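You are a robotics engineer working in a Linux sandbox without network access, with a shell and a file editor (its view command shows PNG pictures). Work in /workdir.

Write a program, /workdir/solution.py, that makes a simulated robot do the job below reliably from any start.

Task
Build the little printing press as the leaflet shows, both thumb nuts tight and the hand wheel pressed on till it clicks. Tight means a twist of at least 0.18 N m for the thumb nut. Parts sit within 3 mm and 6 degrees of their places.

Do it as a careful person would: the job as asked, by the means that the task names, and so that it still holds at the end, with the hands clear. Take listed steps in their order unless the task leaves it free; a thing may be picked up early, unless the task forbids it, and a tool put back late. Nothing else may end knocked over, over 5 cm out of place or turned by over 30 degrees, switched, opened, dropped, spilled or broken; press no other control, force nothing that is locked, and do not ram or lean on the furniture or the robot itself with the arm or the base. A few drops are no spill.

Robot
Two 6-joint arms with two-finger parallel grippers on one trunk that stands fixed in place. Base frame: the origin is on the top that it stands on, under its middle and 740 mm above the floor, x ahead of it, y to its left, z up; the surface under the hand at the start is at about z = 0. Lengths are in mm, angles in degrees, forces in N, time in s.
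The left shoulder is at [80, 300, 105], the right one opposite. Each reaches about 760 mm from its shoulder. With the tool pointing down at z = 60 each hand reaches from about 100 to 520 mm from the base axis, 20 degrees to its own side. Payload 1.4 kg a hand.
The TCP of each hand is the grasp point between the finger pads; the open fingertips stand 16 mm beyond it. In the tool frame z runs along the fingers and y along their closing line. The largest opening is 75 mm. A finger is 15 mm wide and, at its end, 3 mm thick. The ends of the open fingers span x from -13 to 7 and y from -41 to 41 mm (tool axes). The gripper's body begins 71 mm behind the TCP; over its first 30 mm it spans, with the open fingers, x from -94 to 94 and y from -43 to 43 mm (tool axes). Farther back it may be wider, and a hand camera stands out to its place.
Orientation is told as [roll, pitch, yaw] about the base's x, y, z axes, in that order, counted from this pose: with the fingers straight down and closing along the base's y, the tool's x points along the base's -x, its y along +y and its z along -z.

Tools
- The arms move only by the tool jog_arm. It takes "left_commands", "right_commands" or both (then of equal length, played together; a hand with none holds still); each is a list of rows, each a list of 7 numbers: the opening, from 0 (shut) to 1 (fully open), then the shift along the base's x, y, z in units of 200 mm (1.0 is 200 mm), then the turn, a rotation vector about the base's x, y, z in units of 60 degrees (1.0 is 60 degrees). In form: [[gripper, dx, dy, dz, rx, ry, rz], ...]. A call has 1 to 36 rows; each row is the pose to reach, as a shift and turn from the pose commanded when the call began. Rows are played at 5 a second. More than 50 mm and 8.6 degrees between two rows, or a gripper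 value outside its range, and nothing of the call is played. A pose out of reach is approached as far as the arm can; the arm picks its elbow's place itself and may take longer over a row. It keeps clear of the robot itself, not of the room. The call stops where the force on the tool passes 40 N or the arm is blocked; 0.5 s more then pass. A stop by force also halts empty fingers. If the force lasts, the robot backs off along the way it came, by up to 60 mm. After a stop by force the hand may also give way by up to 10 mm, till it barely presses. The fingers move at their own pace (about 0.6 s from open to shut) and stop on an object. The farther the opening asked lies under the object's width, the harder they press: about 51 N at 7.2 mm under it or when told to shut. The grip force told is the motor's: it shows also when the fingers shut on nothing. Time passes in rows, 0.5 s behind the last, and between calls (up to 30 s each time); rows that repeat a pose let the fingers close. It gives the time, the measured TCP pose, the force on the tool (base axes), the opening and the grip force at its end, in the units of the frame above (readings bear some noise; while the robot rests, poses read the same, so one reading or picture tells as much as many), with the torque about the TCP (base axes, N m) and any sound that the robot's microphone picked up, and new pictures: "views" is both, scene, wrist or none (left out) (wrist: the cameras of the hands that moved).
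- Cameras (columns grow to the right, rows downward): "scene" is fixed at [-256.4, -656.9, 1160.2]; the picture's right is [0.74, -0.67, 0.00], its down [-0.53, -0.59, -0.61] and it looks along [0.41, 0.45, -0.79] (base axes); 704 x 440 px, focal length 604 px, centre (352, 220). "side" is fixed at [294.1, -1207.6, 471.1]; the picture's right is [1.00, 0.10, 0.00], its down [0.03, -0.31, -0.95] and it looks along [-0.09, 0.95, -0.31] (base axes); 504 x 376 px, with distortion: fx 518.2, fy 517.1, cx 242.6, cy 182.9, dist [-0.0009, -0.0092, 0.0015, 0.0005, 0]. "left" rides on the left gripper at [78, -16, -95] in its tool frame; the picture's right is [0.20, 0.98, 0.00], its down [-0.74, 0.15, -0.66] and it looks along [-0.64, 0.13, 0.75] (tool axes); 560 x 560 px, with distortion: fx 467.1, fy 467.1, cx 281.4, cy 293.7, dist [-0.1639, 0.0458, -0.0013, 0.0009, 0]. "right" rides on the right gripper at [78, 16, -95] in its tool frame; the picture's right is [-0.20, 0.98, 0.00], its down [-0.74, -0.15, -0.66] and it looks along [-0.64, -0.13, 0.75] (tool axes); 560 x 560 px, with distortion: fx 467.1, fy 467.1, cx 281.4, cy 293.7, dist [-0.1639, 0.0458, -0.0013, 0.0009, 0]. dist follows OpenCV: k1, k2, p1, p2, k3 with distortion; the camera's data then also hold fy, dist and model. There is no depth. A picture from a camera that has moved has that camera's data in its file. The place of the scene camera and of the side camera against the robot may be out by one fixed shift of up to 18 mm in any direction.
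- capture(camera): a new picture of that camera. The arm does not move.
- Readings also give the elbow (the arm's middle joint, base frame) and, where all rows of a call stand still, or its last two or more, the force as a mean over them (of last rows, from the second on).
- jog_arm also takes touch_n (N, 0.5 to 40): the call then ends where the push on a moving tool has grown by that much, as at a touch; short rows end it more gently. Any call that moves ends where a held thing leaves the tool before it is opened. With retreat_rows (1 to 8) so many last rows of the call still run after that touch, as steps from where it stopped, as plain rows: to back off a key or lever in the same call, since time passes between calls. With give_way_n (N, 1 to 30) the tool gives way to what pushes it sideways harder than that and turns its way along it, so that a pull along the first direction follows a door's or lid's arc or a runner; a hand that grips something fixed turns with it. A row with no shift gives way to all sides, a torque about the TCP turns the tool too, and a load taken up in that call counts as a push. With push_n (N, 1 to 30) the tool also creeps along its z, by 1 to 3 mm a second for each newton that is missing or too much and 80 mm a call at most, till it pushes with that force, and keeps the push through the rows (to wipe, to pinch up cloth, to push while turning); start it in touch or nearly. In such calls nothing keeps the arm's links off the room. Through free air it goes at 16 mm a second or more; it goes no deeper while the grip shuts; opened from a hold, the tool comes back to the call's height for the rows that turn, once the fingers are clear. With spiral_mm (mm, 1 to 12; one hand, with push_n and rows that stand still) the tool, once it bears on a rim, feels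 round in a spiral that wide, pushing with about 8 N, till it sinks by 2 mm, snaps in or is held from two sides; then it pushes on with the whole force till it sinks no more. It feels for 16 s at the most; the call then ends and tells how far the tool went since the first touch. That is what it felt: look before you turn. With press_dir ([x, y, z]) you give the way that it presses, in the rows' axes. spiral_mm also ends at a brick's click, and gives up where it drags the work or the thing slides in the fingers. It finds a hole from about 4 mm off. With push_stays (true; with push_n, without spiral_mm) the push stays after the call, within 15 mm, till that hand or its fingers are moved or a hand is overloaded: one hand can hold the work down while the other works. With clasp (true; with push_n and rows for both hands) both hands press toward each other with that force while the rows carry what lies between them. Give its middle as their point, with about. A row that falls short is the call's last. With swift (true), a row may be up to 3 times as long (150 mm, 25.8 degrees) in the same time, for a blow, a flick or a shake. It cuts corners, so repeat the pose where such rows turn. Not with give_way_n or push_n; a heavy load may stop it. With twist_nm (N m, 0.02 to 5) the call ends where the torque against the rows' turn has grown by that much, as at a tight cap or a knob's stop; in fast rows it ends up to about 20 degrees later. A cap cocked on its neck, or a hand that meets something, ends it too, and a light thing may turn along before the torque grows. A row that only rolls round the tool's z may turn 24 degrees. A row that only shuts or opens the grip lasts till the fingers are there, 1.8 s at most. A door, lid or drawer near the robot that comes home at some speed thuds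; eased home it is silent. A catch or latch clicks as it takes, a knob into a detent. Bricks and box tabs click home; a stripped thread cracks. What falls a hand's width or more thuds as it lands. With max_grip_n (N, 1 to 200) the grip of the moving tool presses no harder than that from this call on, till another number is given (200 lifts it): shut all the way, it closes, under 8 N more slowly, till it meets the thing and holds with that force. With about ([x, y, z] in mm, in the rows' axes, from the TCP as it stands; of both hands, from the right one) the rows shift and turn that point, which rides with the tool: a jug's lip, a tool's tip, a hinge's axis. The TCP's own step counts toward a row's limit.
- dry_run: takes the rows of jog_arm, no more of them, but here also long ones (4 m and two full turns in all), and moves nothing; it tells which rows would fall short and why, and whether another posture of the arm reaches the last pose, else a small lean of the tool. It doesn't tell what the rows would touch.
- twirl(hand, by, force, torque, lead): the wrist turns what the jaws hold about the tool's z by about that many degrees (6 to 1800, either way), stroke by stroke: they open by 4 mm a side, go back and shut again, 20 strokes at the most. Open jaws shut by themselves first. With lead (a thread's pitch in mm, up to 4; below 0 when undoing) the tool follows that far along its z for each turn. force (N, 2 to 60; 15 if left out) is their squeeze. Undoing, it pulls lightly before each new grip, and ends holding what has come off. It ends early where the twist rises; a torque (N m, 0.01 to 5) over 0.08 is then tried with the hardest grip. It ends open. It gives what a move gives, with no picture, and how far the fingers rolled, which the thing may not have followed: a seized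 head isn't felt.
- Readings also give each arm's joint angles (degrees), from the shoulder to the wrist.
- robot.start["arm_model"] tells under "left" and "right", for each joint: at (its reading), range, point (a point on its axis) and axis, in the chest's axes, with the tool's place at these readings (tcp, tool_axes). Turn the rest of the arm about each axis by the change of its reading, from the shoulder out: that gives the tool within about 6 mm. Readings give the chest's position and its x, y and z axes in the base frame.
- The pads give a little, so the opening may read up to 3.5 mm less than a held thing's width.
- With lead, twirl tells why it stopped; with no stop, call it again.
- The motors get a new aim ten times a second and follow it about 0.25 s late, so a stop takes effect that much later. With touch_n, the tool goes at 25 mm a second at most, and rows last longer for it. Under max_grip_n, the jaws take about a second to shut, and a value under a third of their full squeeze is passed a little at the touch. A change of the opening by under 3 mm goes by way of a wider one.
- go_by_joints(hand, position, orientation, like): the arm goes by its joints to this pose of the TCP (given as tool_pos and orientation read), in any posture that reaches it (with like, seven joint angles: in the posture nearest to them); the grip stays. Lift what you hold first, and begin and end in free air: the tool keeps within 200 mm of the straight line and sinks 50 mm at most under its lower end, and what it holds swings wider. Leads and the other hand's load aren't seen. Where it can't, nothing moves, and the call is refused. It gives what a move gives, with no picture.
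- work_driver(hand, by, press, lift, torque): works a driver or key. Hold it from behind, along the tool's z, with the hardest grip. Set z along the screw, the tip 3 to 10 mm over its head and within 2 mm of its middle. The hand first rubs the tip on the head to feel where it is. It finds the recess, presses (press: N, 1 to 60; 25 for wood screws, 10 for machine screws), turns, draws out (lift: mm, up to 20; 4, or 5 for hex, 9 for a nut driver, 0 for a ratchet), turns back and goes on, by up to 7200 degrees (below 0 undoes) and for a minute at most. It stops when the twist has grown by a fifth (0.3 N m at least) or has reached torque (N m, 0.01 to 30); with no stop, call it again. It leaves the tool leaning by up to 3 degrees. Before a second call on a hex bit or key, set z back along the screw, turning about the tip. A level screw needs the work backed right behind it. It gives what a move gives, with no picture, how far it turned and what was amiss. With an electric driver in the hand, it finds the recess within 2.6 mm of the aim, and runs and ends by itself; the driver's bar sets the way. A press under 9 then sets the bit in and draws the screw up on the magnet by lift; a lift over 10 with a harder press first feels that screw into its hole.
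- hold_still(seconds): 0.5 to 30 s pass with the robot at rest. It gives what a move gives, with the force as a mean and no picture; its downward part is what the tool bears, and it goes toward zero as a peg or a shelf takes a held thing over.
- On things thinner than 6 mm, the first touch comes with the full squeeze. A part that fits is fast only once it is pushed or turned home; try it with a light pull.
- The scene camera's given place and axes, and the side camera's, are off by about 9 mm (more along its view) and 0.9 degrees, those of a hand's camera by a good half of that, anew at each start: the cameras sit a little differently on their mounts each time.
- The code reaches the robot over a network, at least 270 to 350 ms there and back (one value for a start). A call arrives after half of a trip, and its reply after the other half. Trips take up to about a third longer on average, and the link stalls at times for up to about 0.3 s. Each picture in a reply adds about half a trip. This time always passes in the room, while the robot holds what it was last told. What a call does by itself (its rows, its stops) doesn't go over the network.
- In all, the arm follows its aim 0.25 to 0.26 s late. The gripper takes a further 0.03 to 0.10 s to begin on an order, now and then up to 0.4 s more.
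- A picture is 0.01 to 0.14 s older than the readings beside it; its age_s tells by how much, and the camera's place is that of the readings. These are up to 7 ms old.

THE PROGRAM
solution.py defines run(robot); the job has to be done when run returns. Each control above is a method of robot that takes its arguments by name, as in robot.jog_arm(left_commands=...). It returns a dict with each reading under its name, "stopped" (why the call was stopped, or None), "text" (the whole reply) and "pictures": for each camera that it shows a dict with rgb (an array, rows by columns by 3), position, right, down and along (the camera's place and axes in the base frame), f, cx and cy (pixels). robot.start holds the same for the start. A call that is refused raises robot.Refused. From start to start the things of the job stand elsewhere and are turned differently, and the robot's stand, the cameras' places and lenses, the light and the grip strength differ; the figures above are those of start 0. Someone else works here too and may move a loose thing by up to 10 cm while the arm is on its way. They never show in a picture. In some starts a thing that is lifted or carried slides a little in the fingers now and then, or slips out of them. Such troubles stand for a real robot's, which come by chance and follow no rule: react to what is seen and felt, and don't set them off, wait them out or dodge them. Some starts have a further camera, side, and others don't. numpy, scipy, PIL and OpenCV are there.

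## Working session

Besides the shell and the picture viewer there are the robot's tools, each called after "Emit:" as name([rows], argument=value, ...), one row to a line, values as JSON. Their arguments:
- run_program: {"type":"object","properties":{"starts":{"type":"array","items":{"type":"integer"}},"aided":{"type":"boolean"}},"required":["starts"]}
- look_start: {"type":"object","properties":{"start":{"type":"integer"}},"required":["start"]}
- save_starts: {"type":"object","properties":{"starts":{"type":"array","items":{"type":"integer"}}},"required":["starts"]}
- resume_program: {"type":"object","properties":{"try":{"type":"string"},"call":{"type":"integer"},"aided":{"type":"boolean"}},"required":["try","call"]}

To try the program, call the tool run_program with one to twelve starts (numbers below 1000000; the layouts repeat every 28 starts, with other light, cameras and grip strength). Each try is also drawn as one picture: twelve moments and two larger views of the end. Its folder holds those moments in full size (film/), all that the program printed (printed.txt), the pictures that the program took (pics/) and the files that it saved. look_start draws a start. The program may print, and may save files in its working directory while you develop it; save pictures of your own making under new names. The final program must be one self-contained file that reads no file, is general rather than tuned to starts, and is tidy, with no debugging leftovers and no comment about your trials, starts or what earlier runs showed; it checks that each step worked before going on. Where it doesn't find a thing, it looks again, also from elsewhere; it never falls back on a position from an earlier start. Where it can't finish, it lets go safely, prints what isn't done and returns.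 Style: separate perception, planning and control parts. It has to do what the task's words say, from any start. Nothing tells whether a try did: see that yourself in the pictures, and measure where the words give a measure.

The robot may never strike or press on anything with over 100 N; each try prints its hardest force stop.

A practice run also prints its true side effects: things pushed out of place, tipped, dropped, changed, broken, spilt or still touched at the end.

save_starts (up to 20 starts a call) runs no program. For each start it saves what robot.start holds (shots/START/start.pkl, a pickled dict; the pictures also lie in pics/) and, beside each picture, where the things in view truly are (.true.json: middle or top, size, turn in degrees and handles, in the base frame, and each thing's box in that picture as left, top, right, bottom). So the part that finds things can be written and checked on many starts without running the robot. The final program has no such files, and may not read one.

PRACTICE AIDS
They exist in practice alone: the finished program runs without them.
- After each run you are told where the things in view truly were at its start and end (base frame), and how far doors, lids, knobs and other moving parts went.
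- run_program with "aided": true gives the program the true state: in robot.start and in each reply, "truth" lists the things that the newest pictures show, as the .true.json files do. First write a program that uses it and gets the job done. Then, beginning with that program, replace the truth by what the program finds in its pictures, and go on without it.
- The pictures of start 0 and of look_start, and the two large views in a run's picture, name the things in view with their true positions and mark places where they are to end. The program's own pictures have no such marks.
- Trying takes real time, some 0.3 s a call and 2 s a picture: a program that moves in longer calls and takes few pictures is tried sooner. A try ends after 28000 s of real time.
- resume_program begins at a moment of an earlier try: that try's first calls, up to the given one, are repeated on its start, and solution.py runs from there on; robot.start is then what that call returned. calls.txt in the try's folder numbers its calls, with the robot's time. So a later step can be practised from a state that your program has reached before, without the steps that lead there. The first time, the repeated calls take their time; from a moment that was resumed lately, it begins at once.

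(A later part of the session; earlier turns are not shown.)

```bash
cd /workdir; cat src/p80_eyes.py src/p85_hands.py src/p90_builder.py
```

```text
# =============================================================================
# CONTROL: going about and looking
# =============================================================================

TALLEST_PART = 150.0
WORK_AREA = np.array([[20.0, -440.0], [590.0, 690.0]])
LOW_SPACE = (block((-200, 900), 1200, (0, TALLEST_PART)), np.eye(4))
UNSEEN = [(block((500, 900), 1200, (0, 900)), np.eye(4)), (block(900, (560, 900), (0, 900)), np.eye(4))]
WELL_SEEN = 0.42


class Workplace:
    """The two arms in their scene: planned moves, pictures, and what these tell of the parts."""

    def __init__(self, robot):
        self.robot, self.scene, self.area = robot, Scene(), WORK_AREA
        self.arms = left, right = [Arm(robot, hand) for hand in SIDES]
        left.other, right.other = right, left

    def try_to_go(self, arm, goal, alone=True):
        """Moves an arm to a posture along a clear path, if there is one, once the other arm is out of the way."""
        if alone:
            self.park(arm.other)
        path = plan_path(Room(arm, self.scene), arm.rest, goal, arm.opening, arm.carried)
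        if path is not None:
            arm.travel(path, 0.6 if arm.load else 1.0)
        return path is not None

    def go(self, arm, goal, alone=True):
        if not self.try_to_go(arm, goal, alone):
            raise Setback(f"the {arm.hand} arm has no clear way")

    def park(self, arm):
        if not arm.parked:
            self.go(arm, arm.parking, alone=False)

    def open_hand(self, arm):
        if arm.grip < 1 and not arm.load and Room(arm, self.scene).clearance(arm.q, MAX_OPENING) > 5:
            arm.set_opening(MAX_OPENING)

    def look(self, arm):
        picture = arm.look()
        self.scene.cast_on([picture])
        return picture

    def cover(self, arm, points, pictures, take, need=2.0, detail=36):
        """Adds pictures until each point is shown well enough, as far as the arm can show it."""
        need = need - sum((shown(p, points) for p in pictures), np.zeros(len(points)))
        survey = Survey(Room(arm, self.scene, other_q=arm.other.parking), points)
        while (q := survey.next(np.maximum(need, 0), len(points) / detail)) is not None:
            if self.try_to_go(arm, q):
                self.open_hand(arm)
                pictures.append(take(arm))
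                need -= shown(pictures[-1], points)

    def calibrate(self):
        """Calibrates both arms and returns pictures of all that they reach, taken from above any part."""
        self.scene.fixtures, self.scene.bounds = [(MAST, np.eye(4))], [LOW_SPACE] + UNSEEN
        for arm in self.arms:
            arm.line(shift(z=TALLEST_PART - 8 - arm.aim[2, 3]) @ arm.aim, speed=0.5)
            arm.travel([arm.rest, raised(arm.hand, arm.rest, TALLEST_PART + 55), arm.parking])
        points, pictures = ground_points(*self.area, 20).reshape(-1, 3), {arm: [] for arm in self.arms}
        for arm, taken in pictures.items():
            for need in (2, 4, 6):
                if len(arm.calibration.sightings) < 6:
                    self.cover(arm, points[SIDES[arm.hand] * (points[:, 1] - 100) > -80], taken, Arm.capture, need)
                    arm.calibration.learn_afresh([p.sighting for p in taken if p.sighting is not None])
            if len(arm.calibration.sightings) < 3:
                raise Setback(f"the {arm.hand} camera does not show the grid of the work board")
        tie_together(*[arm.calibration for arm in self.arms], self.robot.start)
        for arm, taken in pictures.items():
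            for picture in taken:
                arm.place(picture)
        return pictures

    def map_out(self, taken):
        """Finds the board, the leaflet and the walls in each arm's pictures; returns all the pictures."""
        scene, base, pictures = self.scene, self.arms[0].calibration.base, sum(taken.values(), [])
        scene.board, foot = find_board_and_leaflet(pictures)
        scene.fixtures = [(MAST, base), (LEAFLET, pose(foot))]
        scene.cast_on(pictures)
        for arm in self.arms:
            arm.lens.grey[:] = board_grey(taken[arm], scene.board)
        wall = find_side_wall(pictures, base, scene.board)
        scene.bounds = [LOW_SPACE, (block((-10, 400), 1200, (0, 900)), shift(scene.board[1, 0])),
                        (block(900, (-15, 400), (0, 900)), base @ shift(y=wall))]
        self.area = np.array([[WORK_AREA[0, 0], scene.board[0, 1] - 130], [WORK_AREA[1, 0], wall - 20]])
        return pictures

    def take_stock(self):
        """Finds all that the work needs, then frees the space down to the table for the arms."""
        scene, pictures = self.scene, self.map_out(self.calibrate())
        find_parts(STOCK, scene, pictures, self.area)
        if scene.missing():
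            self.search(scene.missing(), self.area, pictures, need=3, detail=150)
        if FRAME in scene.missing():
            raise Setback("the frame is not to be seen")
        right = min([scene.board[0, 1] - 95] + [t.middle[1] - 120 for t in scene.things])
        scene.bounds = scene.bounds[1:] + [(block((130, 900), (-600, 0), (0, 130)), shift(y=right))]
        self.orient_frame(pictures)

    def search(self, kinds, area, pictures, need=2.0, detail=36):
        """Looks over an area, adding to the pictures, and returns those of the parts that lie in it."""
        area = np.clip(area, *self.area)
        points = ground_points(*area, 20).reshape(-1, 3)
        points = points[[Obstacles(self.scene.fixtures).from_points(p[None], 1) > 0 for p in points]]
        for arm in self.arms_near(points.mean(0)):
            self.cover(arm, points, pictures, self.look, need, detail)
        return find_parts(kinds, self.scene, pictures, area) if pictures else []

    def seek(self, kind, near):
        """A part that has gone astray, looked for ever farther from a point."""
        pictures = []
        for radius, need, detail in ((130, 2, 12), (130, 4, 36), (300, 2.5, 36), (1500, 3, 150)):
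            for thing in self.search([kind], near[:2] + [[-radius], [radius]], pictures, need, detail):
                if self.look_over(thing):
                    return thing
                self.scene.things.remove(thing)
        raise Setback(f"the {kind.name} is not to be found")

    def arms_near(self, point):
        return sorted(self.arms, key=lambda a: np.linalg.norm(point - arm_base(a.hand)) + 130 * a.parked)

    def view(self, point, distance, earlier=(), direction=Z, see=None, arm=None):
        """A picture of a point, from another side than the earlier pictures."""
        shun = [p.pose[:3, 3] - point for p in earlier]
        for arm in [arm, arm.other] if arm else self.arms_near(point):
            room = Room(arm, self.scene, other_q=arm.other.parking)
            views = plan_views(room, point, distance * np.array([1, 0.85, 0.7, 1.25, 1.6]), direction, shun, see=see)
            for q, _ in itertools.islice(views, 4):
                if self.try_to_go(arm, q):
                    self.open_hand(arm)
                    return self.look(arm)
        raise Setback("there is no place to look from")

    def look_over(self, thing, arm=None):
        """Looks at a lying thing from close by and brings its pose up to date; False if it is not there."""
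        kind, pictures = thing.kind, []
        top = thing.middle + (apply(thing.pose, kind.shape.corners)[:, 2].max() + 3 - thing.middle[2]) * Z
        for count in range(1, 4):
            pictures.append(self.view(thing.middle, 120 + 1.3 * kind.radius, pictures, see=top[None], arm=arm))
            if count > 1:
                self.scene.cast_on(pictures, [thing])
                fit = settle_pose(thing, self.scene, pictures)
                note("look over", kind.name, fit.score, fit.support, difference(thing.pose, fit.pose) / RADIANS)
                if not 0.25 < fit.score < 0.55:
                    break
        if fit.score > WELL_SEEN:
            self.update(thing, fit.pose)
        return fit.score > WELL_SEEN

    def locate(self, thing, arm=None):
        """A lying thing as it lies now, or one of its kind if it has gone."""
        if self.look_over(thing, arm):
            return thing
        self.scene.things.remove(thing)
        return self.seek(thing.kind, thing.middle)

    def update(self, thing, t):
        if thing.kind is FRAME:
            self.scene.move_frame(min((t, t @ turn(Z, 180)), key=lambda option: gap(option, thing.pose)[1]))
        else:
            thing.pose = thing.kind.nearest(t, thing.pose)

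    def orient_frame(self, pictures):
        """Tells the frame's front from its back by the name plate."""
        frame, views = self.locate(self.scene.frame), []
        for side in [turn(Z, 180 * k) for k in range(6)]:
            evidence = name_plate_evidence(frame.pose, pictures + views)
            note("name plate", evidence)
            if abs(evidence) > 1.5:
                break
            plate, outward = apply(frame.pose @ side, NAME_PLATE), -(frame.pose @ side)[:3, 1]
            with suppress(Setback):
                views.append(self.view(plate.mean(0), 190, views, outward + Z, plate + 2 * outward))
        if evidence < 0:
            frame.pose = frame.pose @ turn(Z, 180)
# =============================================================================
# CONTROL: taking, leaving and fitting parts
# =============================================================================

IN_HAND = (1.5, 0.4, 1.0, 0.7, 3.0, 0.7)
TAP_FORCE = 2.2         # N
NUT_TURNS = 6.0
SEATED = 0.18           # N m: the twist that shows a nut to have reached the bridge
TIGHT = 0.4             # N m: the twist that it is drawn to, well above the 0.18 asked for


def note(*words):
    pass


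class Search:
    """Where to try next for an opening that was missed; each miss makes the places around it less likely."""

    def __init__(self, way_out, doubt=0.9, window=0.55):
        steps = np.arange(-3, 3.01, 0.15)
        across = swing(Z, way_out)[:, :2].T
        self.places, self.window = np.array(list(itertools.product(steps, steps))) @ across, window
        self.chance = np.exp(-0.5 * (self.places ** 2).sum(1) / doubt ** 2)

    def hits(self, aims):
        return np.exp(-(np.linalg.norm(self.places - aims[..., None, :], axis=-1) / self.window) ** 3)

    def next(self):
        return self.places[np.argmax(self.hits(self.places) @ self.chance)]

    def missed(self, aim):
        self.chance *= 1 - 0.85 * self.hits(aim)


class Hands(Workplace):
    """Single handlings of parts. Each is checked; a failed one raises Setback."""

    def as_read(self, arm, picture, t):
        """A pose seen in a picture that was just taken, as the arm's readings have it."""
        return arm.tool @ inverse(picture.tool) @ t

    def take(self, thing, handling, opening):
        arm, kind, grasp = handling.arm, thing.kind, handling.grasp
        self.go(arm, within_reach(arm, handling.tool @ shift(z=-BACK_OFF)))
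        arm.set_opening(opening)
        picture = self.look(arm)
        fit = fit_shape(kind.shape, handling.part, [picture], belief((1.2, 1.2, 0.4, 0.7, 0.7, 2)))
        note("pregrasp", fit.score, fit.support, difference(handling.part, fit.pose) / RADIANS)
        if fit.support > 30 and fit.score < WELL_SEEN:
            raise Setback(f"the {kind.name} is no longer where it was")
        tool = self.as_read(arm, picture, kind.nearest(fit.pose, handling.part)) @ grasp.tool
        for back, tolerance in ((18, 1.5), (0, 1.0)):
            arm.line(tool @ shift(z=-back))
            arm.settle(tolerance)
        arm.set_opening(0)
        note("closed", arm.opening, grasp.width, difference(tool, arm.tool) / RADIANS)
        if abs(arm.opening - grasp.width + 1) > 4.5:
            self.let_go(arm, opening)
            raise Setback(f"the fingers did not close on the {kind.name}")
        arm.load = Load(thing, inverse(grasp.tool), grasp, arm.opening)
        self.lift(arm, 45)
        self.see_load(arm, self.look(arm))

    def lift(self, arm, height):
        steps = [shift(z=z) @ arm.aim for z in (min(height, 15), height)]
        arm.line(*[arm.calibration.tool(within_reach(arm, t)) for t in steps], speed=0.2)

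    def see_load(self, arm, picture):
        """Measures how the held part sits in the fingers."""
        load = arm.load
        kind, expected = load.thing.kind, picture.tool @ load.pose
        prior = belief(IN_HAND, picture.tool)
        fit = fit_around(kind.shape, expected, [picture], prior)
        note("in hand", fit.score, fit.support, difference(load.pose, inverse(picture.tool) @ fit.pose) / RADIANS, arm.opening)
        if abs(arm.opening - load.width) > 3 or (fit.support > 30 and fit.score < 0.3):
            raise Setback(f"the {kind.name} is not held as it should be")
        load.pose = inverse(picture.tool) @ kind.nearest(fit.pose, expected)

    def let_go(self, arm, opening, way=None, distance=BACK_OFF):
        """Opens the fingers and draws them back, along the tool unless a way is given."""
        if arm.load:
            arm.load.thing.pose = arm.tool @ arm.load.pose
        arm.load = None
        arm.line(arm.tool)
        arm.set_opening(opening)
        arm.rest, arm.bias = arm.sent, np.zeros(6)
        way = -arm.tool[:3, 2] if way is None else way
        steps = [pose(way * d) @ arm.tool for d in np.linspace(0, distance, 4)[1:]]
        arm.line(*[arm.calibration.tool(within_reach(arm, t)) for t in steps])

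    def leave(self, handling):
        """Sets the held part down at a free place."""
        arm, load = handling.arm, handling.arm.load
        self.go(arm, within_reach(arm, shift(z=BACK_OFF) @ handling.tool))
        self.see_load(arm, self.look(arm))
        tool = handling.part @ inverse(load.pose)
        tool = shift(z=max(0.0, self.scene.ground(tool[:3, 3]) + 0.5 - lowest_point(tool, load.width))) @ tool
        arm.line(shift(z=5) @ tool)
        arm.settle(1.5)
        arm.line(shift(z=-2) @ tool, speed=0.1)
        self.let_go(arm, min(load.grasp.width + 14, MAX_OPENING))


class Fitting:
    """Brings a held part to its seat, steering by the frame as the hand's own camera sees it."""

    def __init__(self, hands, handling):
        self.hands, self.arm, self.load = hands, handling.arm, handling.arm.load
        self.kind, self.frame = self.load.thing.kind, hands.scene.frame.pose
        self.seat = inverse(self.frame) @ handling.part

    @property
    def pivot(self):
        return apply(self.load.pose, self.kind.middle)

    def tool_at(self, height, aside=0.0):
        return self.frame @ pose(height * self.kind.way_out + aside) @ self.seat @ inverse(self.load.pose)

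    def position(self):
        """The part's distance from its seat, and its offset across the way there."""
        part = inverse(self.frame) @ self.arm.tool @ self.load.pose
        offset = apply(part, self.kind.middle) - apply(self.seat, self.kind.middle)
        height = float(offset @ self.kind.way_out)
        return height, offset - height * self.kind.way_out

    def hover(self, height, aside=0.0, tolerance=1.0):
        self.arm.line(self.tool_at(height, aside))
        self.arm.settle(tolerance, self.pivot)

    def sight(self):
        hands, arm = self.hands, self.arm
        picture = hands.look(arm)
        hands.see_load(arm, picture)
        fit = fit_around(FRAME.shape, hands.scene.frame.pose, [picture], belief((1, 1, 0.5, 0.15, 0.15, 0.5)), 0.45)
        note("frame", fit.score, fit.support, difference(hands.scene.frame.pose, fit.pose) / RADIANS)
        if fit.support > 60 and fit.score < 0.3:
            raise Setback("the frame is no longer where it was")
        self.frame = hands.as_read(arm, picture, fit.pose)

    def line_up(self):
        kind, arm = self.kind, self.arm
        self.hands.go(arm, within_reach(arm, shift(z=APPROACH) @ self.tool_at(kind.entry + HOVER)))
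        self.sight()
        for height in sorted({kind.entry, kind.close_fit or kind.entry}, reverse=True):
            self.hover(height + HOVER)
            self.sight()

    def tap(self, aside, level):
        """Presses the part lightly against the opening; returns its position then."""
        arm, kind = self.arm, self.kind
        self.hover(kind.entry + 3 if kind is WHEEL else level + 3, aside, 0.8)
        softness = arm.compliance(apply(arm.tool, self.pivot), self.frame[:3, :3] @ kind.way_out)
        arm.line(self.tool_at(level - kind.sink - TAP_FORCE * softness, aside), speed=0.1)
        note("tap", aside, *self.position())
        return self.position()

    def enter(self, tries=25):
        """Taps around the expected place until the part sinks into its close fit."""
        search, level = Search(self.kind.way_out), self.kind.close_fit
        if self.kind is NUT:
            level = max(self.tap(3 * s * X, level)[0] for s in BOTH)
        for _ in range(tries):
            height, offset = self.tap(search.next(), level)
            if height < level - self.kind.sink:
                return offset
            search.missed(offset)
        raise Setback(f"the {self.kind.name} does not go in")


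class Turning:
    """Turns a nut on its stud with strokes about the stud's axis, along which the tool need not lie."""

    def __init__(self, arm, axis, tool, stroke):
        self.arm, self.axis, self.tool, self.stroke = arm, axis, tool, stroke
        self.turned = 0.0

    @property
    def angle(self):
        return wrap(-heading(self.arm.tool @ inverse(self.tool)) - self.stroke / 2) + self.stroke / 2

    def postures(self, end, degrees_per_row, press=0.0):
        start = self.angle
        pace = np.convolve(np.ones(int(abs(end - start) / degrees_per_row) + 1), [1, 1])
        angles = start + (end - start) * np.cumsum(pace) / pace.sum()
        tools = [shift(z=-press) @ clockwise(self.axis, a) @ self.tool for a in angles]
        return [within_limits(self.arm.calibration.joints(t), 0.3) for t in tools]

    def turn(self, most, degrees_per_row, torque, press=0.0):
        """Turns on within the stroke; False if the torque was reached."""
        start = self.angle
        free = self.arm.follow(self.postures(min(start + most, self.stroke), degrees_per_row, press), twist_nm=torque)
        self.turned += self.angle - start
        note("turn", self.turned, free, (apply(self.arm.tool @ inverse(self.tool), self.axis[:3, 3]) - self.axis[:3, 3]).round(1))
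        return free

    def grip_anew(self):
        """Opens, goes back to where a stroke begins and shuts."""
        here, back = self.postures(self.angle, 1)[-1:], self.postures(0, 7.8)
        wide = TURNING_OPENING / MAX_OPENING
        self.arm.follow(here * 2 + back + back[-1:] * 4, [0.0] + [wide] * (len(back) + 3) + [0.0] * 2)
        self.check_grip()

    def check_grip(self):
        if abs(self.arm.opening - NUT.grips[0].width + 1) > 3.5:
            raise Setback("the thumb nut is not between the fingers")

    def tighten(self):
        """Runs the nut down, then draws it tight slowly; False if it never got tight."""
        creep = 0.0
        while self.turned < 360 * (NUT_TURNS + 2):
            if self.angle > self.stroke - 8:
                self.grip_anew()
            before = self.turned
            if creep > 0:
                if not self.turn(creep + 2, 1.2, TIGHT):
                    return True
                creep -= max(self.turned - before, 1.0)
            else:
                near = self.turned + self.stroke > 360 * (NUT_TURNS - 0.5)
                creep = 0.0 if self.turn(360, 5.0 if near else 7.5, SEATED, 2.0) else 60.0
        return False


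def describe(h):
    return None
# =============================================================================
# CONTROL: the steps of the leaflet
# =============================================================================

class Builder(Hands):

    def bring(self, thing, table):
        """Takes a part, changing hands or grasps as needed, until it is held fit for its seat."""
        for _ in range(10):
            transfer = Transfer(self.arms, self.scene, thing, [table])
            chain = transfer.plan()
            if chain is None:
                raise Setback(f"the {thing.kind.name} cannot be brought to its seat")
            note("plan", [describe(h) for h in chain])
            if not transfer.holder:
                self.take(thing, chain[0], transfer.approach(chain[0])[0])
            elif chain[0].seat is not None:
                return chain[0]
            else:
                self.leave(chain[0])
                if not self.locate(thing, chain[1].arm):
                    raise Setback(f"the {thing.kind.name} is not where it was set down")
        raise Setback(f"the {thing.kind.name} cannot be taken the right way")

    def set_in(self, fitting, table):
        arm, kind, load = fitting.arm, fitting.kind, fitting.load
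        fitting.line_up()
        aside = fitting.enter() if kind.close_fit else 0.0
        height = min(table.release(fitting.seat @ inverse(load.pose), load.grasp.width)[0], kind.drop + SPARE_DROP)
        if kind.close_fit is None:
            fitting.hover(height + 3, tolerance=0.5)
        arm.line(fitting.tool_at(height - (3 if height == 0 else 0), aside), speed=0.15)
        note("release", height, fitting.position())
        self.let_go(arm, load.grasp.width + LET_GO, fitting.frame[:3, :3] @ kind.way_out, kind.entry + 20 - height)
        load.thing.pose, load.thing.seat = self.scene.frame.pose @ fitting.seat, table.seat

    def table(self, kind, seat):
        return SeatTable(kind, seat, [(t.kind, t.seat) for t in self.scene.built()])
```

```bash
cd /workdir; cat tmp/dev.py tmp/tru.py tmp/t1.py tmp/edit.py; cat solution.py | head -60; ls runs | tail -30; cat tmp/mock0.py
```

```text
"""Development harness: recording proxy, checkpoints, truth seeding."""
import sys,pickle,time,copyreg,os,traceback; sys.path.insert(0,'/workdir/tmp')
import lib
from tru import *
KINDS={k.name:k for k in STOCK}
def get_kind(n): return KINDS[n]
copyreg.pickle(Kind,lambda k:(get_kind,(k.name,)))
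SHAPES={k.name:k.shape for k in STOCK}; SHAPES.update(mast=MAST,palm=PALM,back=HAND_BACK,foot=ARM_FOOT)
for d,n in ((FINGERS,'f'),(FINGERTIPS,'t'),(FINGER_ROOTS,'r'),(ARM_LINKS,'l')):
    for k,v in d.items(): SHAPES[n+str(k)]=v
SID={id(v):k for k,v in SHAPES.items()}
class Pk(pickle.Pickler):
    def persistent_id(s,o):
        if isinstance(o,Rec): return 'robot'
        if isinstance(o,Shape): return SID.get(id(o))
class Un(pickle.Unpickler):
    robot=None
    def persistent_load(s,k): return s.robot if k=='robot' else SHAPES[k]
def _ss(s,d):
    s.__dict__.update(d); s.middle=(s.low+s.high)/2; s.radius=float(np.linalg.norm(s.corners-s.middle,axis=1).max())
Shape.__setstate__=_ss
def dump(o,fn):
    with open(fn,'wb') as f: Pk(f).dump(o)
def undump(fn,robot=None):
    with open(fn,'rb') as f: u=Un(f); u.robot=robot; return u.load()
class Rec:
    def __init__(s,r): s.r=r; s.start=r.start; s.Refused=r.Refused; s.n=0; s.log=[]; s.truth=r.start.get('truth'); s.last=None
    def __getattr__(s,name):
        f=getattr(s.r,name)
        def call(**k):
            s.n+=1
            rep=f(**k); s.last=rep
            if 'truth' in rep: s.truth=rep['truth']
            s.log.append((s.n,name,k,{a:b for a,b in rep.items() if a!='pictures'}))
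            return rep
        return call
T0=time.time()
def say(*a):
    with open('dev.txt','a') as f: print('[%d %.0f/%.0fs]'%(R.n if R else 0,time.process_time(),time.time()-T0),*a,file=f)
R=None; PICS=[]
def hook_pictures():
    place=Arm.place
    def place2(s,p):
        place(s,p)
        if not hasattr(p,'num'): p.num=len(PICS); p.hand=s.hand; p.call=R.n; p.truth=R.truth; PICS.append(None); keep.append(p)
    Arm.place=place2
keep=[]
def flush():
    os.makedirs('P',exist_ok=True)
    while keep:
        p=keep.pop(0); d=dict(p.__dict__); d['rgb']=cv2.imencode('.png',p.rgb)[1]; d['blocked']=cv2.imencode('.png',p.blocked.astype(np.uint8))[1]
        dump(d,'P/%03d.pkl'%p.num)
def folder(run,start=None):
    import glob
    return glob.glob('/workdir/runs/%03d_start%s'%(run,'*' if start is None else start))[0]
def getpic(run,n,start=None):
    d=undump(folder(run,start)+'/P/%03d.pkl'%n); p=Picture.__new__(Picture); p.__dict__.update(d)
    p.rgb=cv2.imdecode(d['rgb'],1); p.blocked=cv2.imdecode(d['blocked'],0)>0; return p
def begin(robot):
    global R
    R=Rec(robot); hook_pictures(); return R
def finish():
    flush(); pickle.dump(R.log,open('log.pkl','wb'))
def checkpoint(b,name):
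    flush(); dump((b,R.n,len(PICS)),'ck_%s.pkl'%name); say('CK',name,'call',R.n)
def restore(run,name):
    b,R.n,n=undump(folder(run,int(os.getcwd().split('start')[-1]))+'/ck_%s.pkl'%name,R); PICS.extend([None]*n); return b
def truth_to_world(cal,st):
    B=board_pose(st['truth'])@shift(15.3,0,0)
    t=read_pose(st,cal.hand); d=cal.tool(backward(cal.hand,t))[:3,3]-apply(inverse(B),t[:3,3])
    return shift(*np.round(d[:2]/50)*50)@inverse(B)
def err(b,thing,tr=None):
    """error of a thing against the newest truth (in the thing's true axes)"""
    ts=[t for t in truth_things(tr or R.truth,b.W) if t.kind is thing.kind]
    if not ts: return None
    t=min(ts,key=lambda t:np.linalg.norm(t.middle-thing.middle))
    return np.r_[thing.middle-t.middle,gap(thing.kind.nearest(thing.pose,t.pose),t.pose)[1]].round(1)
def seeded(b):
    b.W=truth_to_world(b.arms[0].calibration,R.start); n=int(os.getcwd().split('start')[-1])%28
    tr=pickle.load(open('/workdir/tmp/T.pkl','rb'))[n]; seed(b.scene,tr,b.W)
lib.note=lambda *a: say(' ',*[round(x,2) if isinstance(x,float) else x for x in a])
lib.describe=rel
def seat_err(b,th):
    f=[t for t in truth_things(R.truth) if t.kind is FRAME]; ts=[t for t in truth_things(R.truth) if t.kind is th.kind]
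    if not f or not ts: return None
    return min(((apply(inverse(f[0].pose),t.middle)-apply(th.seat,th.kind.middle)).round(1) for t in ts),key=np.linalg.norm)
def relocate(b,th):
    for _ in range(3):
        if b.locate(th): return True
        ts=[t for t in truth_things(R.truth,b.W) if t.kind is th.kind]
        say('reseed'); 
        if ts: th.pose=min(ts,key=lambda t:np.linalg.norm(t.middle-th.middle)).pose
    return False
import sys,pickle,time; sys.path.insert(0,'/workdir/tmp')
from lib import *
np.set_printoptions(precision=2,suppress=True,linewidth=200)
NAMES={'press frame':FRAME,'brass lower bearing':BRASS,'white upper bearing':WHITE,'steel roller':STEEL,'black rubber roller':BLACK,'press bed':BED,'red felt pad':PAD,'teal top bridge':BRIDGE,'thumb nut':NUT,'red hand wheel':WHEEL}
OFF={FRAME:shift(z=-67),BRASS:shift(z=-11.6),WHITE:shift(z=-20),NUT:shift(z=-8),STEEL:turn(Z,90),BLACK:turn(Z,90)@shift(-10),BRIDGE:shift(z=-4),PAD:shift(z=-2),BED:shift(z=-11),WHEEL:turn(Z,-90)@shift(-12.5)}
def truth_things(tr,W=np.eye(4)):
    return [Thing(NAMES[t['name']],W@shift(*t['centre'])@turn(Z,t['yaw'])@OFF[NAMES[t['name']]]) for t in tr if t['name'] in NAMES]
def board_pose(tr):
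    b=[t for t in tr if t['name']=='grey work board'][0]; return shift(*b['centre'][:2],0)@turn(Z,b['yaw']+90)
def seed(scene,tr,W):
    scene.things=truth_things(tr,W); B=W@board_pose(tr); c=B[:2,3]
    scene.board=np.array([c-(270,460),c+(270,460)])
    scene.fixtures=[(MAST,W),(LEAFLET,B@shift(66,0,6))]
    scene.rests=[(t.kind,t.pose) for t in scene.things if t.kind in (STEEL,BLACK,PAD,BRIDGE,WHEEL,BED)]
    scene.wood=np.array([apply(B,(x,y,0))[:2] for x in (-102,22) for y in range(325,400,4)])
    wall=max(645,apply(board_pose(tr),[(-270,460,0),(270,460,0)])[:,1].max()+72); right=min([scene.board[0,1]-95]+[t.middle[1]-120 for t in scene.things])
    scene.bounds=[(block((-10,400),1200,(0,900)),shift(scene.board[1,0])),(block(900,(-15,400),(0,900)),W@shift(y=wall)),(block((130,900),(-600,0),(0,130)),shift(y=right))]
class FakeRobot:
    def __init__(s,n): s.start=pickle.load(open(f'/workdir/shots/{n}/start.pkl','rb'))
def fake(n):
    r=FakeRobot(n); arms=[Arm(r,h) for h in SIDES]; arms[0].other,arms[1].other=arms[1],arms[0]
    tr=pickle.load(open('/workdir/tmp/T.pkl','rb'))[n]; B=board_pose(tr); W=turn(Z,-heading(B))
    for a in arms:
        foot=arm_base(a.hand); a.calibration.values[:2]=(apply(W,foot)-foot)[:2]; a.calibration.values[5]=-heading(B); a.q=a.rest=a.parking
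    sc=Scene(); seed(sc,tr,W); return arms,sc
def rel(h):
    t=h.tool; return f"{h.arm.hand[0]} tcp{t[:3,3].round()} lean{angle_between(t[:3,2],-Z):.0f} w{h.grasp.width} q{np.degrees(h.arm.calibration.joints(t)).round()} g{h.grasp.tool[:3,3].round()}"
from tru import *
from multiprocessing import Pool
V='-v' in sys.argv
def one(n):
    arms,sc=fake(n); filled=[]; out='%2d rL%d '%(n,np.linalg.norm((sc.frame.pose[:3,3]-arm_base('left'))[:2])); t0=time.time(); det=[]
    for kind in (BRASS,STEEL,BED,PAD,BLACK,WHITE,BRIDGE,NUT,WHEEL):
        things=[t for t in sc.things if t.kind is kind]
        while len(things)<len(kind.seats): things.append(Thing(kind,shift(200,-130,6))); sc.things.append(things[-1])
        for th,seat in zip(things,kind.seats):
            tb=SeatTable(kind,seat,filled); tr=Transfer(arms,sc,th,[tb]); pl=tr.plan()
            if pl is None: out+=' %s:NONE'%kind.name[:3].upper()
            else:
                h,c=tb.release(inverse(sc.frame.pose)@pl[-1].tool,pl[-1].grasp.width)
                out+=' %s:%s%d/%d/%.0f%s'%(kind.name[:3],''.join(x.arm.hand[0].upper() if x.grasp.skew else x.arm.hand[0] for x in pl[::2]),angle_between(pl[-1].tool[:3,2],-Z),h,c,'*'*(pl[-1].grasp.cost>2.4)) if len(pl)>2 or pl[-1].grasp.cost>2.4 or V else ''
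                if kind is NUT:
                    st=plan_strokes([Room(a,sc,[th],a.other.parking) for a in arms],sc.frame.pose@seat); out+=' (%s)'%(st and '%s%d/%d'%(st.arm.hand[0],st.angle,angle_between(st.tool[:3,2],-Z)))
            th.pose=sc.frame.pose@seat; th.seat=seat; filled=filled+[(kind,seat)]
    return out+' %ds'%(time.time()-t0)
if __name__=='__main__':
    with Pool(2) as p:
        for o in p.imap(one,[int(a) for a in sys.argv[1:] if a[0]!='-'] or range(28)): print(o,flush=True)
def sub(fn,a,b,c=1):
    fn='/workdir/'+fn; s=open(fn).read(); assert a in s,(fn,a); open(fn,'w').write(s.replace(a,b,c))
import sys; sys.path.insert(0,'/workdir/tmp')
from dev import *
def run(robot):
    R=begin(robot)
    try:
        b=Builder(R); P=b.survey(); b.W=truth_to_world(b.arms[0].calibration,R.start); b.start_truth=R.start['truth']
        say('pictures',[(p.hand[0],p.sighting is not None) for p in P].count(('l',True)),[len(a.calibration.sightings) for a in b.arms],len(P))
        checkpoint(b,'survey')
    except Exception: say(traceback.format_exc())
    finish()
011_start0
011_start10
011_start20
011_start34
012_start18
013_start0
013_start1
014_start1
015_start1
016_start1
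017_start1
018_start1
019_start1
020_start1
021_start1
022_start1
023_start1
024_start1
025_start56
025_start57
025_start58
025_start59
025_start60
025_start61
025_start62
025_start63
025_start64
025_start65
025_start66
025_start67
"""Offline smoke test from the start. usage: mock0.py layout"""
from mock import *
class Mock0(Mock):
    def __init__(s,n):
        s.n=n; s.st=pickle.load(open(f'/workdir/shots/{n%28}/start.pkl','rb')); s.truth=pickle.load(open('/workdir/tmp/T.pkl','rb'))[n%28]; s.start=dict(s.st,truth=s.truth)
        s.p={h:read_pose(s.st,h) for h in SIDES}; s.o={h:75 for h in SIDES}
m=Mock0(int(sys.argv[1])); d=f'/tmp/mock_start{m.n}'; os.makedirs(d,exist_ok=True); os.chdir(d); open('dev.txt','w')
Calibration.sight=lambda *a:None; Calibration.move_world=lambda *a:None
import solution; solution.run(m); print(open('dev.txt').read()[-1500:])
```

View /workdir/start0/pics/000_scene.png

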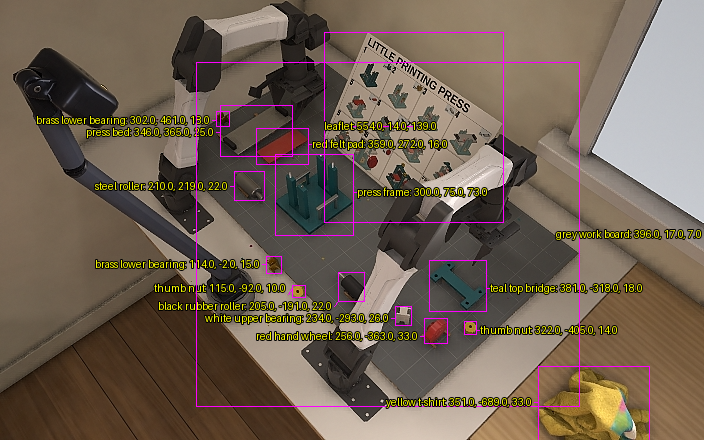

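```bash
cd /workdir; ls runs/023_start1 runs/024_start1 runs/019_start1; for r in 023 024; do echo ---- $r; cat runs/${r}_start1/solution.py 2>/dev/null | head -70; done; cat runs/019_start1/dev.txt | cut -c1-170 | head -150
```

```text
runs/019_start1:
P
calls.txt
ck_bed0.pkl
ck_black0.pkl
ck_brass0.pkl
ck_brass1.pkl
ck_bridge0.pkl
ck_felt0.pkl
ck_steel0.pkl
ck_survey.pkl
ck_white0.pkl
ck_white1.pkl
dev.txt
film
film.png
log.pkl
pics
printed.txt
solution.py

runs/023_start1:
P
calls.txt
dev.txt
film
film.png
log.pkl
pics
printed.txt
solution.py

runs/024_start1:
P
calls.txt
dev.txt
film
film.png
log.pkl
pics
printed.txt
solution.py
---- 023
import sys; sys.path.insert(0,'/workdir/tmp')
from dev import *
def tru(name):
    f=[t for t in truth_things(R.truth) if t.kind is FRAME]
    out=[]
    for t in R.truth:
        if name in t['name'] and t['centre'][2]>70: out.append((apply(inverse(f[0].pose),t['centre']).round(1).tolist() if f else t['centre'],t['yaw'],t['tilt']))
    return out,[(t['centre'],t['yaw'],t['tilt']) for t in R.truth if t['name']=='press frame']
KNOWN=set()
def sounds():
    new={k:v for k,v in R.last.items() if not k.startswith(('left','right','chest')) and k not in('t','text','truth','pictures','stopped','taken')}; return new
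def run(robot):
    R=begin(robot); globals()['R']=R
    try:
        b=restore(19,'bridge0')
        th=[t for t in b.scene.things if t.kind is WHEEL][0]
        ok=relocate(b,th); say(th.kind.name,ok,err(b,th))
        tb=b.table(WHEEL,WHEEL.seats[0]); h=b.bring(th,tb); f=Fitting(b,h); f.line_up(); arm=f.arm
        b.look(arm); say(tru('wheel'),tru('black'))
        aside=f.enter(); say('in',f.position())
        out=f.frame[:3,0]
        for hh in (10,5,0):
            arm.line(f.tool_at(hh,aside),speed=0.1); say(hh,f.position(),arm.force,sounds()); b.look(arm); say(tru('wheel'),tru('black'))
        base=arm.rest; links=arm.calibration.links(base); pt=apply(arm.aim@f.load.pose,WHEEL.middle); before=0
        for F in (2,4,6,8,10,12,14,17,20,23,26):
            d=thrust(links,pt,-out*F); 
            arm.follow([base+thrust(links,pt,-out*x) for x in np.linspace(before,F,5)[1:]]); before=F
            s=sounds(); say('F',F,np.degrees(d).round(1),f.position(),arm.force,R.last[arm.hand+'_moment'],s); b.look(arm); say('   ',tru('wheel'),tru('black'))
            if s: say(R.last['text'][:300]); break
        arm.follow([base+thrust(links,pt,-out*x) for x in np.linspace(before,-5,12)[1:]]); say('pull',f.position(),arm.force); b.look(arm); say('   ',tru('wheel'),tru('black'))
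        arm.follow([base+thrust(links,pt,-out*x) for x in np.linspace(-5,0,4)[1:]])
        b.let_go(arm,62); b.look(arm); say('   ',tru('wheel'),tru('black'))
    except Exception: say(traceback.format_exc())
    finish()
---- 024
import sys; sys.path.insert(0,'/workdir/tmp')
from dev import *
def tru(name):
    f=[t for t in truth_things(R.truth) if t.kind is FRAME]
    out=[]
    for t in R.truth:
        if name in t['name'] and t['centre'][2]>70: out.append((apply(inverse(f[0].pose),t['centre']).round(1).tolist() if f else t['centre'],t['yaw'],t['tilt']))
    return out,[(t['centre'],t['yaw'],t['tilt']) for t in R.truth if t['name']=='press frame']
def run(robot):
    R=begin(robot); globals()['R']=R
    try:
        b=restore(19,'bridge0')
        for a in b.arms: a.heard=[]
        th=[t for t in b.scene.things if t.kind is NUT and t.seat is None][1]
        ok=relocate(b,th); say(th.kind.name,ok,err(b,th))
        tb=b.table(NUT,NUT.seats[0]); h=b.bring(th,tb); f=Fitting(b,h); f.line_up(); arm=f.arm
        f.enter()
        axis=pose(apply(arm.tool@f.load.pose,NUT.middle))
        first=Turning(arm,axis,arm.tool,FIRST_STROKE); first.turn(360,3,SEATED,5)
        b.let_go(arm,TURNING_OPENING,Z,25); th.pose=b.scene.frame.pose@tb.seat
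        st=plan_strokes([Room(a,b.scene,[th],a.other.parking) for a in b.arms],th.pose); arm=st.arm; tool=th.pose@st.tool
        say('strokes',arm.hand,st.angle,angle_between(tool[:3,2],-Z),np.degrees(arm.calibration.joints(tool)).round())
        b.go(arm,within_reach(arm,shift(z=35)@tool)); arm.set_opening(TURNING_OPENING)
        p=b.look(arm); say(tru('nut')); fit=fit_around(FRAME.shape,b.scene.frame.pose,[p],belief((1,1,.5,.15,.15,.5)),.45); say(fit.score,fit.support)
        nut=b.as_read(arm,p,fit.pose)@tb.seat; tool=nut@st.tool
        arm.line(shift(z=1)@tool); arm.settle(); arm.set_opening(0)
        t=Turning(arm,nut,shift(z=1)@tool,st.angle); t.turned=first.turned
        say('tight',t.tighten(),arm.heard); b.look(arm); say(tru('nut'))
        t.grip_anew()
        def mom(): return np.round(np.array(R.last[arm.hand+'_moment'])[2],2),np.degrees(arm.sent-arm.q)[5].round(1)
        for a in (1,2,3,4,5,6,8,10,13,16,20,24,28,32,36,40,45,50,55,60,70,80):
            if a>st.angle: break
            arm.line(clockwise(nut,a)@t.tool,speed=.15); m=mom(); b.look(arm); say(a,round(t.angle,1),m,tru('nut')[0],arm.heard)
    except Exception: say(traceback.format_exc())
    finish()
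[42 18/107s] CK survey call 42
[53 25/141s] brass bearing True [-0.3  1.9 -0.3  0.7]
[53 25/141s]   plan ['l tcp[356.  35.  27.] lean15 w19 q[-41.  25.  95.  62. -14. -91.] g[-0.  4. 21.]', 'l tcp[283. 125.  51.] lean15 w19 q[-37.  -3. 123.  53.  13.  51.
[56 26/148s]   pregrasp 0.85 349 [-0.05  0.33 -0.12  0.6   0.43  0.42]
[60 26/156s]   closed 18.5 19 [ 0.23  0.    0.35 -0.21 -0.16 -0.06]
[62 26/161s]   in hand 0.79 238 [ 0.48 -0.08 -0.16 -0.11 -0.14 -0.17] 18.5
[62 26/161s]   plan ['l tcp[283. 124.  51.] lean15 w19 q[-37.  -2. 123.  53.  13.  51.] g[ 0.  3. 21.]']
[65 27/181s]   in hand 0.79 238 [-0.02  0.07  0.17 -0.03  0.18 -0.23] 18.5
[65 27/181s]   frame 0.82 537 [ 0.05  0.06 -0.44 -0.03 -0.01  0.02]
[69 27/189s]   in hand 0.81 238 [ 0.01  0.01  0.05  0.04  0.03 -0.09] 18.5
[69 27/189s]   frame 0.83 470 [ 0.07 -0.07 -0.35  0.01  0.01  0.07]
[72 28/197s]   tap [-0. -0.  0.] [-0.48 -0.1   0.  ] -7.22
[73 28/204s]   release 15.0 (18.36792195232757, array([-0.96, -0.03,  0.  ]))
[76 28/211s] SEATED [ 0.  -0.8  0.4]
[76 28/212s] CK brass0 call 76
[81 31/224s] brass bearing True [-0.8  0.5 -0.5  0.9]
[81 31/224s]   plan ['r tcp[502.  12.  27.] lean23 w19 q[40. 49. 57. 48.  6. 19.] g[-0.  5. 21.]', 'r tcp[191. 121.  51.] lean22 w19 q[77. 27. 86. 39. -7. -8.] g[-0.  5. 
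[85 31/236s]   pregrasp 0.76 346 [ 0.34  0.17 -0.11  0.2  -0.09 -0.48]
[91 31/243s]   closed 18.4 19 [ 0.11  0.26 -0.62  0.06 -0.05 -0.06]
[93 32/248s]   in hand 0.82 231 [-0.42 -0.23 -0.4   0.42  0.28  0.05] 18.4
[93 32/248s]   plan ['r tcp[191. 120.  50.] lean23 w19 q[77. 27. 87. 39. -7. -8.] g[ 0.  5. 20.]']
[95 33/258s]   in hand 0.86 242 [ 2.47 -0.18  3.32 -0.19  1.52  0.05] 18.4
[95 33/258s]   frame 0.77 560 [ 0.02  0.32 -0.96  0.08 -0.03 -0.11]
[101 33/269s]   in hand 0.87 242 [-0.22 -0.07  0.38  0.03  0.15 -0.1 ] 18.4
[101 33/269s]   frame 0.8 475 [-0.34  0.42 -0.79  0.12  0.01 -0.02]
[106 34/281s]   tap [-0. -0.  0.] [ 0.04 -0.37  0.  ] -1.3
[111 35/294s]   tap [-0.    0.45  0.  ] [0.04 0.04 0.  ] -2.44
[117 35/307s]   tap [-0.6   0.45  0.  ] [-0.86  0.27  0.  ] -10.19
[118 35/313s]   release 12.0 (13.133611240448005, array([-1.06,  1.03,  0.  ]))
[121 35/322s] SEATED [ 0.  -0.2  0.4]
[121 36/322s] CK brass1 call 121
[126 38/337s] steel roller True [ 1.7  1.9 -0.8  0.3]
[126 43/343s]   plan ['l tcp[297. 298.  30.] lean7 w32 q[ 10.  -8. 133.  56.  -7. -83.] g[-2.  0.  9.]', 'l tcp[140. -98.  25.] lean8 w32 q[-80.  31.  86.  57.   3.   7.]
[129 44/356s]   pregrasp 0.71 212 [-0.06  0.36  0.1   1.26  0.06 -0.11]
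[133 44/361s]   closed 31.1 32 [ 0.26 -0.77 -0.61  0.07 -0.07 -0.06]
[135 44/366s]   in hand 0.64 162 [-1.19 -0.01 -1.62  0.11  1.1  -0.26] 31.1
[135 45/367s]   plan ['l tcp[296. 270.  29.] lean9 w32 q[ -3.  -6. 132.  48.   0.  -6.] g[-4.  0.  7.]', 'l tcp[296. 270.  28.] lean23 w32 q[ -4. -20. 144.  36.  -1.  -7.
[137 46/378s]   in hand 0.63 167 [ 0.01  0.   -0.03  0.02  0.14 -0.02] 31.1
[150 51/415s]   plan ['l tcp[297. 264.  29.] lean1 w32 q[ -4.   1. 126.  54.   1.  -8.] g[ 1.  0. -9.]', 'l tcp[141. -99.  25.] lean0 w32 q[-85.  33.  84.  65.   2.  62.]
[153 52/427s]   pregrasp 0.71 212 [ 0.29  1.08  0.35  0.11 -0.1  -1.35]
[157 52/432s]   closed 31.3 32 [ 0.11 -0.06 -0.11 -0.14  0.02 -0.19]
[159 52/437s]   in hand 0.57 166 [-0.26  0.16 -0.77 -0.32  0.13 -0.19] 31.3
[159 55/440s]   plan ['l tcp[141. -99.  24.] lean0 w32 q[-85.  33.  84.  65.   2.  62.] g[ 2. -0. -8.]', 'r tcp[ 137. -102.   24.] lean15 w32 q[ 79. -13. 137.  41.   9.  
[162 56/455s]   in hand 0.63 167 [-0.09 -0.1  -0.29 -0.    0.84 -0.08] 31.3
[178 59/487s]   plan ['l tcp[145. -96.  24.] lean15 w32 q[-79.  27.  92.  57.  16.  67.] g[ 9.  0. -8.]', 'l tcp[229. 126.  55.] lean21 w32 q[-37. -22. 140.  44.   4. -40
[183 60/499s]   pregrasp 0.57 206 [ 0.7   0.19  0.32 -0.31  0.64 -0.07]
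[188 61/509s]   closed 31.0 32 [ 0.01 -0.24 -0.65  0.04  0.12  0.41]
[190 61/512s]   in hand 0.63 159 [-0.45 -0.03 -1.38  0.12  0.25  0.3 ] 31.0
[190 61/512s]   plan ['l tcp[228. 125.  54.] lean21 w32 q[-37. -22. 140.  44.   4. -41.] g[ 9. -0. -7.]']
[193 62/531s]   in hand 0.65 165 [ 0.42 -0.15 -0.87 -0.11  1.08 -0.1 ] 31.0
[193 62/531s]   frame 0.67 439 [-0.13  0.13 -0.33 -0.01 -0.03 -0.05]
[199 63/540s]   in hand 0.68 167 [ 1.24  0.    3.41 -0.23  2.03 -0.34] 31.0
[199 63/540s]   frame 0.67 402 [-0.07  0.1  -0.19 -0.    0.   -0.06]
[203 63/550s]   in hand 0.68 75 [ 0.28  0.04 -0.46 -0.03  0.19 -0.05] 31.0
[203 63/550s]   frame 0.6 421 [-0.11  0.12 -0.13  0.03  0.07 -0.17]
[208 64/563s]   tap [-0. -0.  0.] [-0.2   0.29  0.  ] -5.05
[209 64/565s]   release 14.0 (15.843069173441485, array([-0.25,  0.25,  0.  ]))
[212 64/570s] SEATED [-1. -0.  0.]
[212 64/571s] CK steel0 call 212
[218 67/590s] bed True [ 4.4  2.7 -3.6  5.2]
[218 67/590s]   plan ['l tcp[444. 441.  36.] lean4 w12 q[ 26.  36.  77.  66.   2. -14.] g[ 2. 89. 24.]', 'l tcp[231.  34.  87.] lean8 w12 q[-54.   7. 105.  66.  -4. -55.]
[221 67/597s]   pregrasp 0.61 246 [ 1.31  1.39 -0.18 -1.49 -0.16 -0.16]
[226 67/604s]   closed 11.9 12 [-0.79  0.41 -0.12  0.28 -0.23 -0.26]
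[228 68/609s]   in hand 0.66 153 [ 1.86  0.76  1.36 -0.43 -3.25 -0.28] 11.6
[228 68/610s]   plan ['l tcp[233.  34.  89.] lean4 w12 q[-52.   9. 102.  68.  -1. -53.] g[-0. 90. 26.]']
[230 69/620s]   in hand 0.68 156 [ 3.11 -0.48 -2.35  0.03 -0.36 -0.31] 11.6
[230 69/621s]   frame 0.74 175 [-0.3   0.35  0.12  0.09 -0.14  0.28]
[235 69/628s]   in hand 0.71 151 [ 0.26 -0.13 -0.49  0.02  0.34  0.03] 11.6
[235 69/629s]   frame 0.68 189 [-0.24  0.28  0.11  0.13 -0.15  0.14]
[238 70/636s]   tap [-0. -0.  0.] [0.07 0.13 0.  ] -6.16
[239 70/639s]   release 0.0 (1.0218388998065535, array([-0.78, -0.04,  0.  ]))
[242 70/651s] SEATED [ 0. -2.  0.]
[242 70/651s] CK bed0 call 242
[247 72/664s] felt pad True [2.1 1.1 0.6 2.7]
[247 79/671s]   plan ['l tcp[400. 354.  27.] lean38 w56 q[ 15.  -5. 138.  12.   6.  11.] g[ 0. 45. -9.]', 'l tcp[239. 168.  82.] lean38 w56 q[-17. -26. 136.  60.  37.  68
[250 80/684s]   pregrasp 0.89 172 [ 0.22  0.38 -0.47 -2.44 -0.01 -0.04]
[255 80/692s]   closed 54.7 56 [ 0.21  0.46 -0.22  0.08 -0.08  0.05]
[257 80/697s]   in hand 0.89 121 [-0.95 -0.25 -0.65  0.46  0.13  0.07] 54.7
[257 80/697s]   plan ['l tcp[239. 169.  81.] lean38 w56 q[-17. -26. 137.  59.  37.  68.] g[ 0. 46. -8.]']
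[259 81/711s]   in hand 0.89 121 [ 0.08 -0.03 -0.03 -0.08 -0.    0.06] 54.7
[259 81/712s]   frame 0.79 319 [ 0.74 -0.36 -0.3  -0.01 -0.09  0.03]
[261 82/715s]   in hand 0.88 120 [ 0.08  0.04 -0.13  0.06  0.   -0.06] 54.7
[261 82/716s]   frame 0.79 243 [ 0.13 -0.61 -0.28 -0.06 -0.04 -0.02]
[267 82/730s]   release 6.0 (8.557577615832386, array([-0.6 ,  0.52,  0.  ]))
[270 82/737s] SEATED [-2.  1.  0.]
[270 82/737s] CK felt0 call 270
[275 84/755s] black roller True [-2.1  2.1 -0.3  0.2]
[275 87/758s]   plan ['r tcp[ 297. -102.   30.] lean8 w32 q[ 49.   9. 115.  46.  -7. -40.] g[ 2.  0. -9.]', 'r tcp[234. 121.  98.] lean17 w32 q[68. 28. 76. 55. -0. 72.] g
[279 87/768s]   pregrasp 0.79 199 [ 0.05  0.14 -0.46  0.49 -0.04  0.11]
[290 87/779s]   closed 30.9 32 [ 0.06  0.42 -0.04 -0.11  0.01 -0.1 ]
[292 88/783s]   in hand 0.81 161 [ 0.13  0.07 -1.   -0.07  0.74 -0.07] 30.9
[292 88/783s]   plan ['r tcp[235. 121.  97.] lean17 w32 q[68. 27. 77. 54.  0. 73.] g[ 2. -0. -8.]']
[294 89/793s]   in hand 0.82 158 [ 0.03 -0.03 -0.21 -0.11  0.15  0.05] 30.9
[294 89/793s]   frame 0.76 148 [ 0.24  0.06 -0.07  0.03 -0.02 -0.03]
[300 89/801s]   in hand 0.81 158 [-0.03  0.01  0.03 -0.07 -0.    0.02] 30.9
[300 89/802s]   frame 0.71 186 [ 0.02  0.1  -0.41  0.04  0.04 -0.05]
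[304 89/808s]   release 0.0 (0.3000541698449126, array([-0.15,  0.27,  0.  ]))
[307 89/817s] SEATED [ 1.1 -3.8  0. ]
[307 89/817s] CK black0 call 307
[312 92/832s] white bearing True [-2.2  2.7 -0.3  0.3]
[312 93/833s]   plan ['l tcp[ 241. -141.   47.] lean22 w19 q[-68.  31.  82.  46.   2.  -2.] g[-0.  6. 42.]', 'l tcp[283. 127. 125.] lean23 w19 q[-32.  -9. 112.  67.  20. 
[316 94/848s]   pregrasp 0.82 324 [-0.09  0.2   0.28  0.2   0.07  0.04]
[321 94/855s]   closed 18.2 19 [ 0.91 -1.16  0.88 -0.02 -0.1  -0.11]
[323 95/864s]   in hand 0.78 257 [ 1.75 -0.22 -0.11  0.11 -0.25 -0.15] 18.2
[323 95/864s]   plan ['l tcp[283. 125. 126.] lean22 w19 q[-33.  -9. 112.  67.  20.  54.] g[ 0.  4. 42.]']
[325 96/872s]   in hand 0.78 257 [ 0.06 -0.    0.12  0.05  0.21  0.04] 18.2
[325 96/873s]   frame 0.79 235 [ 0.23 -0.01 -0.42 -0.   -0.12 -0.02]
[329 96/884s]   in hand 0.78 258 [-0.07  0.07  0.14 -0.09  0.05 -0.05] 18.2
[329 96/884s]   frame 0.77 211 [ 0.2   0.02 -0.31 -0.03 -0.06  0.05]
[334 97/892s]   tap [-0. -0.  0.] [-0.08  0.    0.  ] -6.54
[335 97/897s]   release 0.0 (-0.42816300127054774, array([-0.36, -0.12,  0.  ]))
[338 97/907s] SEATED [-0.   0.2 -0.5]
[338 97/908s] CK white0 call 338
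[344 101/931s] white bearing True [-2.3 -0.4  0.1  0.8]
[344 101/932s]   plan ['r tcp[ 564. -256.   48.] lean23 w19 q[  5.  40.  67.  54. -19. -46.] g[-0.  6. 42.]', 'r tcp[191. 119. 125.] lean22 w19 q[77. 26. 71. 56. -7. -8.]
[347 102/937s]   pregrasp 0.84 324 [ 0.01  0.   -0.04  0.04 -0.15  0.03]
[354 102/944s]   closed 18.1 19 [-0.02  0.72 -0.08  0.15  0.15  0.24]
[356 102/949s]   in hand 0.79 251 [ 1.19  0.31  1.08  0.02  0.53 -0.12] 17.6
[356 102/950s]   plan ['r tcp[191. 120. 127.] lean23 w19 q[77. 26. 72. 55. -7. -8.] g[-0.  6. 43.]']
[359 103/964s]   in hand 0.75 252 [-0.11 -0.09  0.08  0.05  0.03  0.1 ] 17.6
[359 103/964s]   frame 0.77 265 [ 0.06  0.01 -0.68 -0.05 -0.04 -0.01]
[365 104/973s]   in hand 0.79 252 [-0.04 -0.08 -0.06  0.05 -0.   -0.05] 17.6
[365 104/973s]   frame 0.77 216 [ 0.34  0.35 -0.84 -0.03 -0.07 -0.03]
[369 104/981s]   tap [-0. -0.  0.] [ 0.2  -0.41  0.  ] -1.14
[372 105/990s]   tap [-0.15  0.45  0.  ] [-0.14 -0.09  0.  ] -9.22
[373 105/1000s]   release 0.0 (-0.4231640107424255, array([ 0.11, -0.92,  0.  ]))
[376 105/1006s] SEATED [ 0.  -0.2 -0.5]
[376 105/1007s] CK white1 call 376
[381 107/1024s] bridge True [-2.6  1.1  0.2  0.1]
[381 108/1025s]   plan ['r tcp[ 475. -240.   31.] lean30 w26 q[ -7.  32.  95.  54. -31.  83.] g[ 6.  0. 16.]', 'r tcp[231. 124. 140.] lean30 w26 q[ 88.  38.  58.  79.  28
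[385 109/1039s]   pregrasp 0.85 321 [ 0.08  0.22 -0.3  -0.69  0.09  0.08]
[391 109/1045s]   closed 25.2 26 [-0.07 -1.15 -0.31 -0.1  -0.08 -0.04]
[393 109/1050s]   in hand 0.77 185 [ 1.7   0.23  0.98 -0.03 -0.04  0.01] 25.2
[393 109/1050s]   plan ['r tcp[229. 124. 140.] lean30 w26 q[ 89.  39.  58.  79.  28. -88.] g[ 8. -0. 16.]']
[397 111/1081s]   in hand 0.81 185 [-0.01  0.   -0.43 -0.14  1.02  0.02] 25.2
[397 111/1081s]   frame 0.89 38 [ 0.2  -0.12 -0.25  0.05  0.04 -0.07]
[403 111/1089s]   in hand 0.8 185 [ 0.01 -0.05 -0.19  0.01  0.18  0.02] 25.2
[403 111/1089s]   frame 0.91 37 [ 0.16  0.04 -0.25 -0.01 -0.01 -0.03]
[409 112/1103s]   tap [-0. -0.  0.] [ 0.18 -0.85  0.  ] -6.6
[410 112/1105s]   release 4.0 (4.635119623378245, array([ 0.12, -1.52,  0.  ]))
[413 112/1110s] SEATED [ 0. -1.  0.]
[413 112/1110s] CK bridge0 call 413
```

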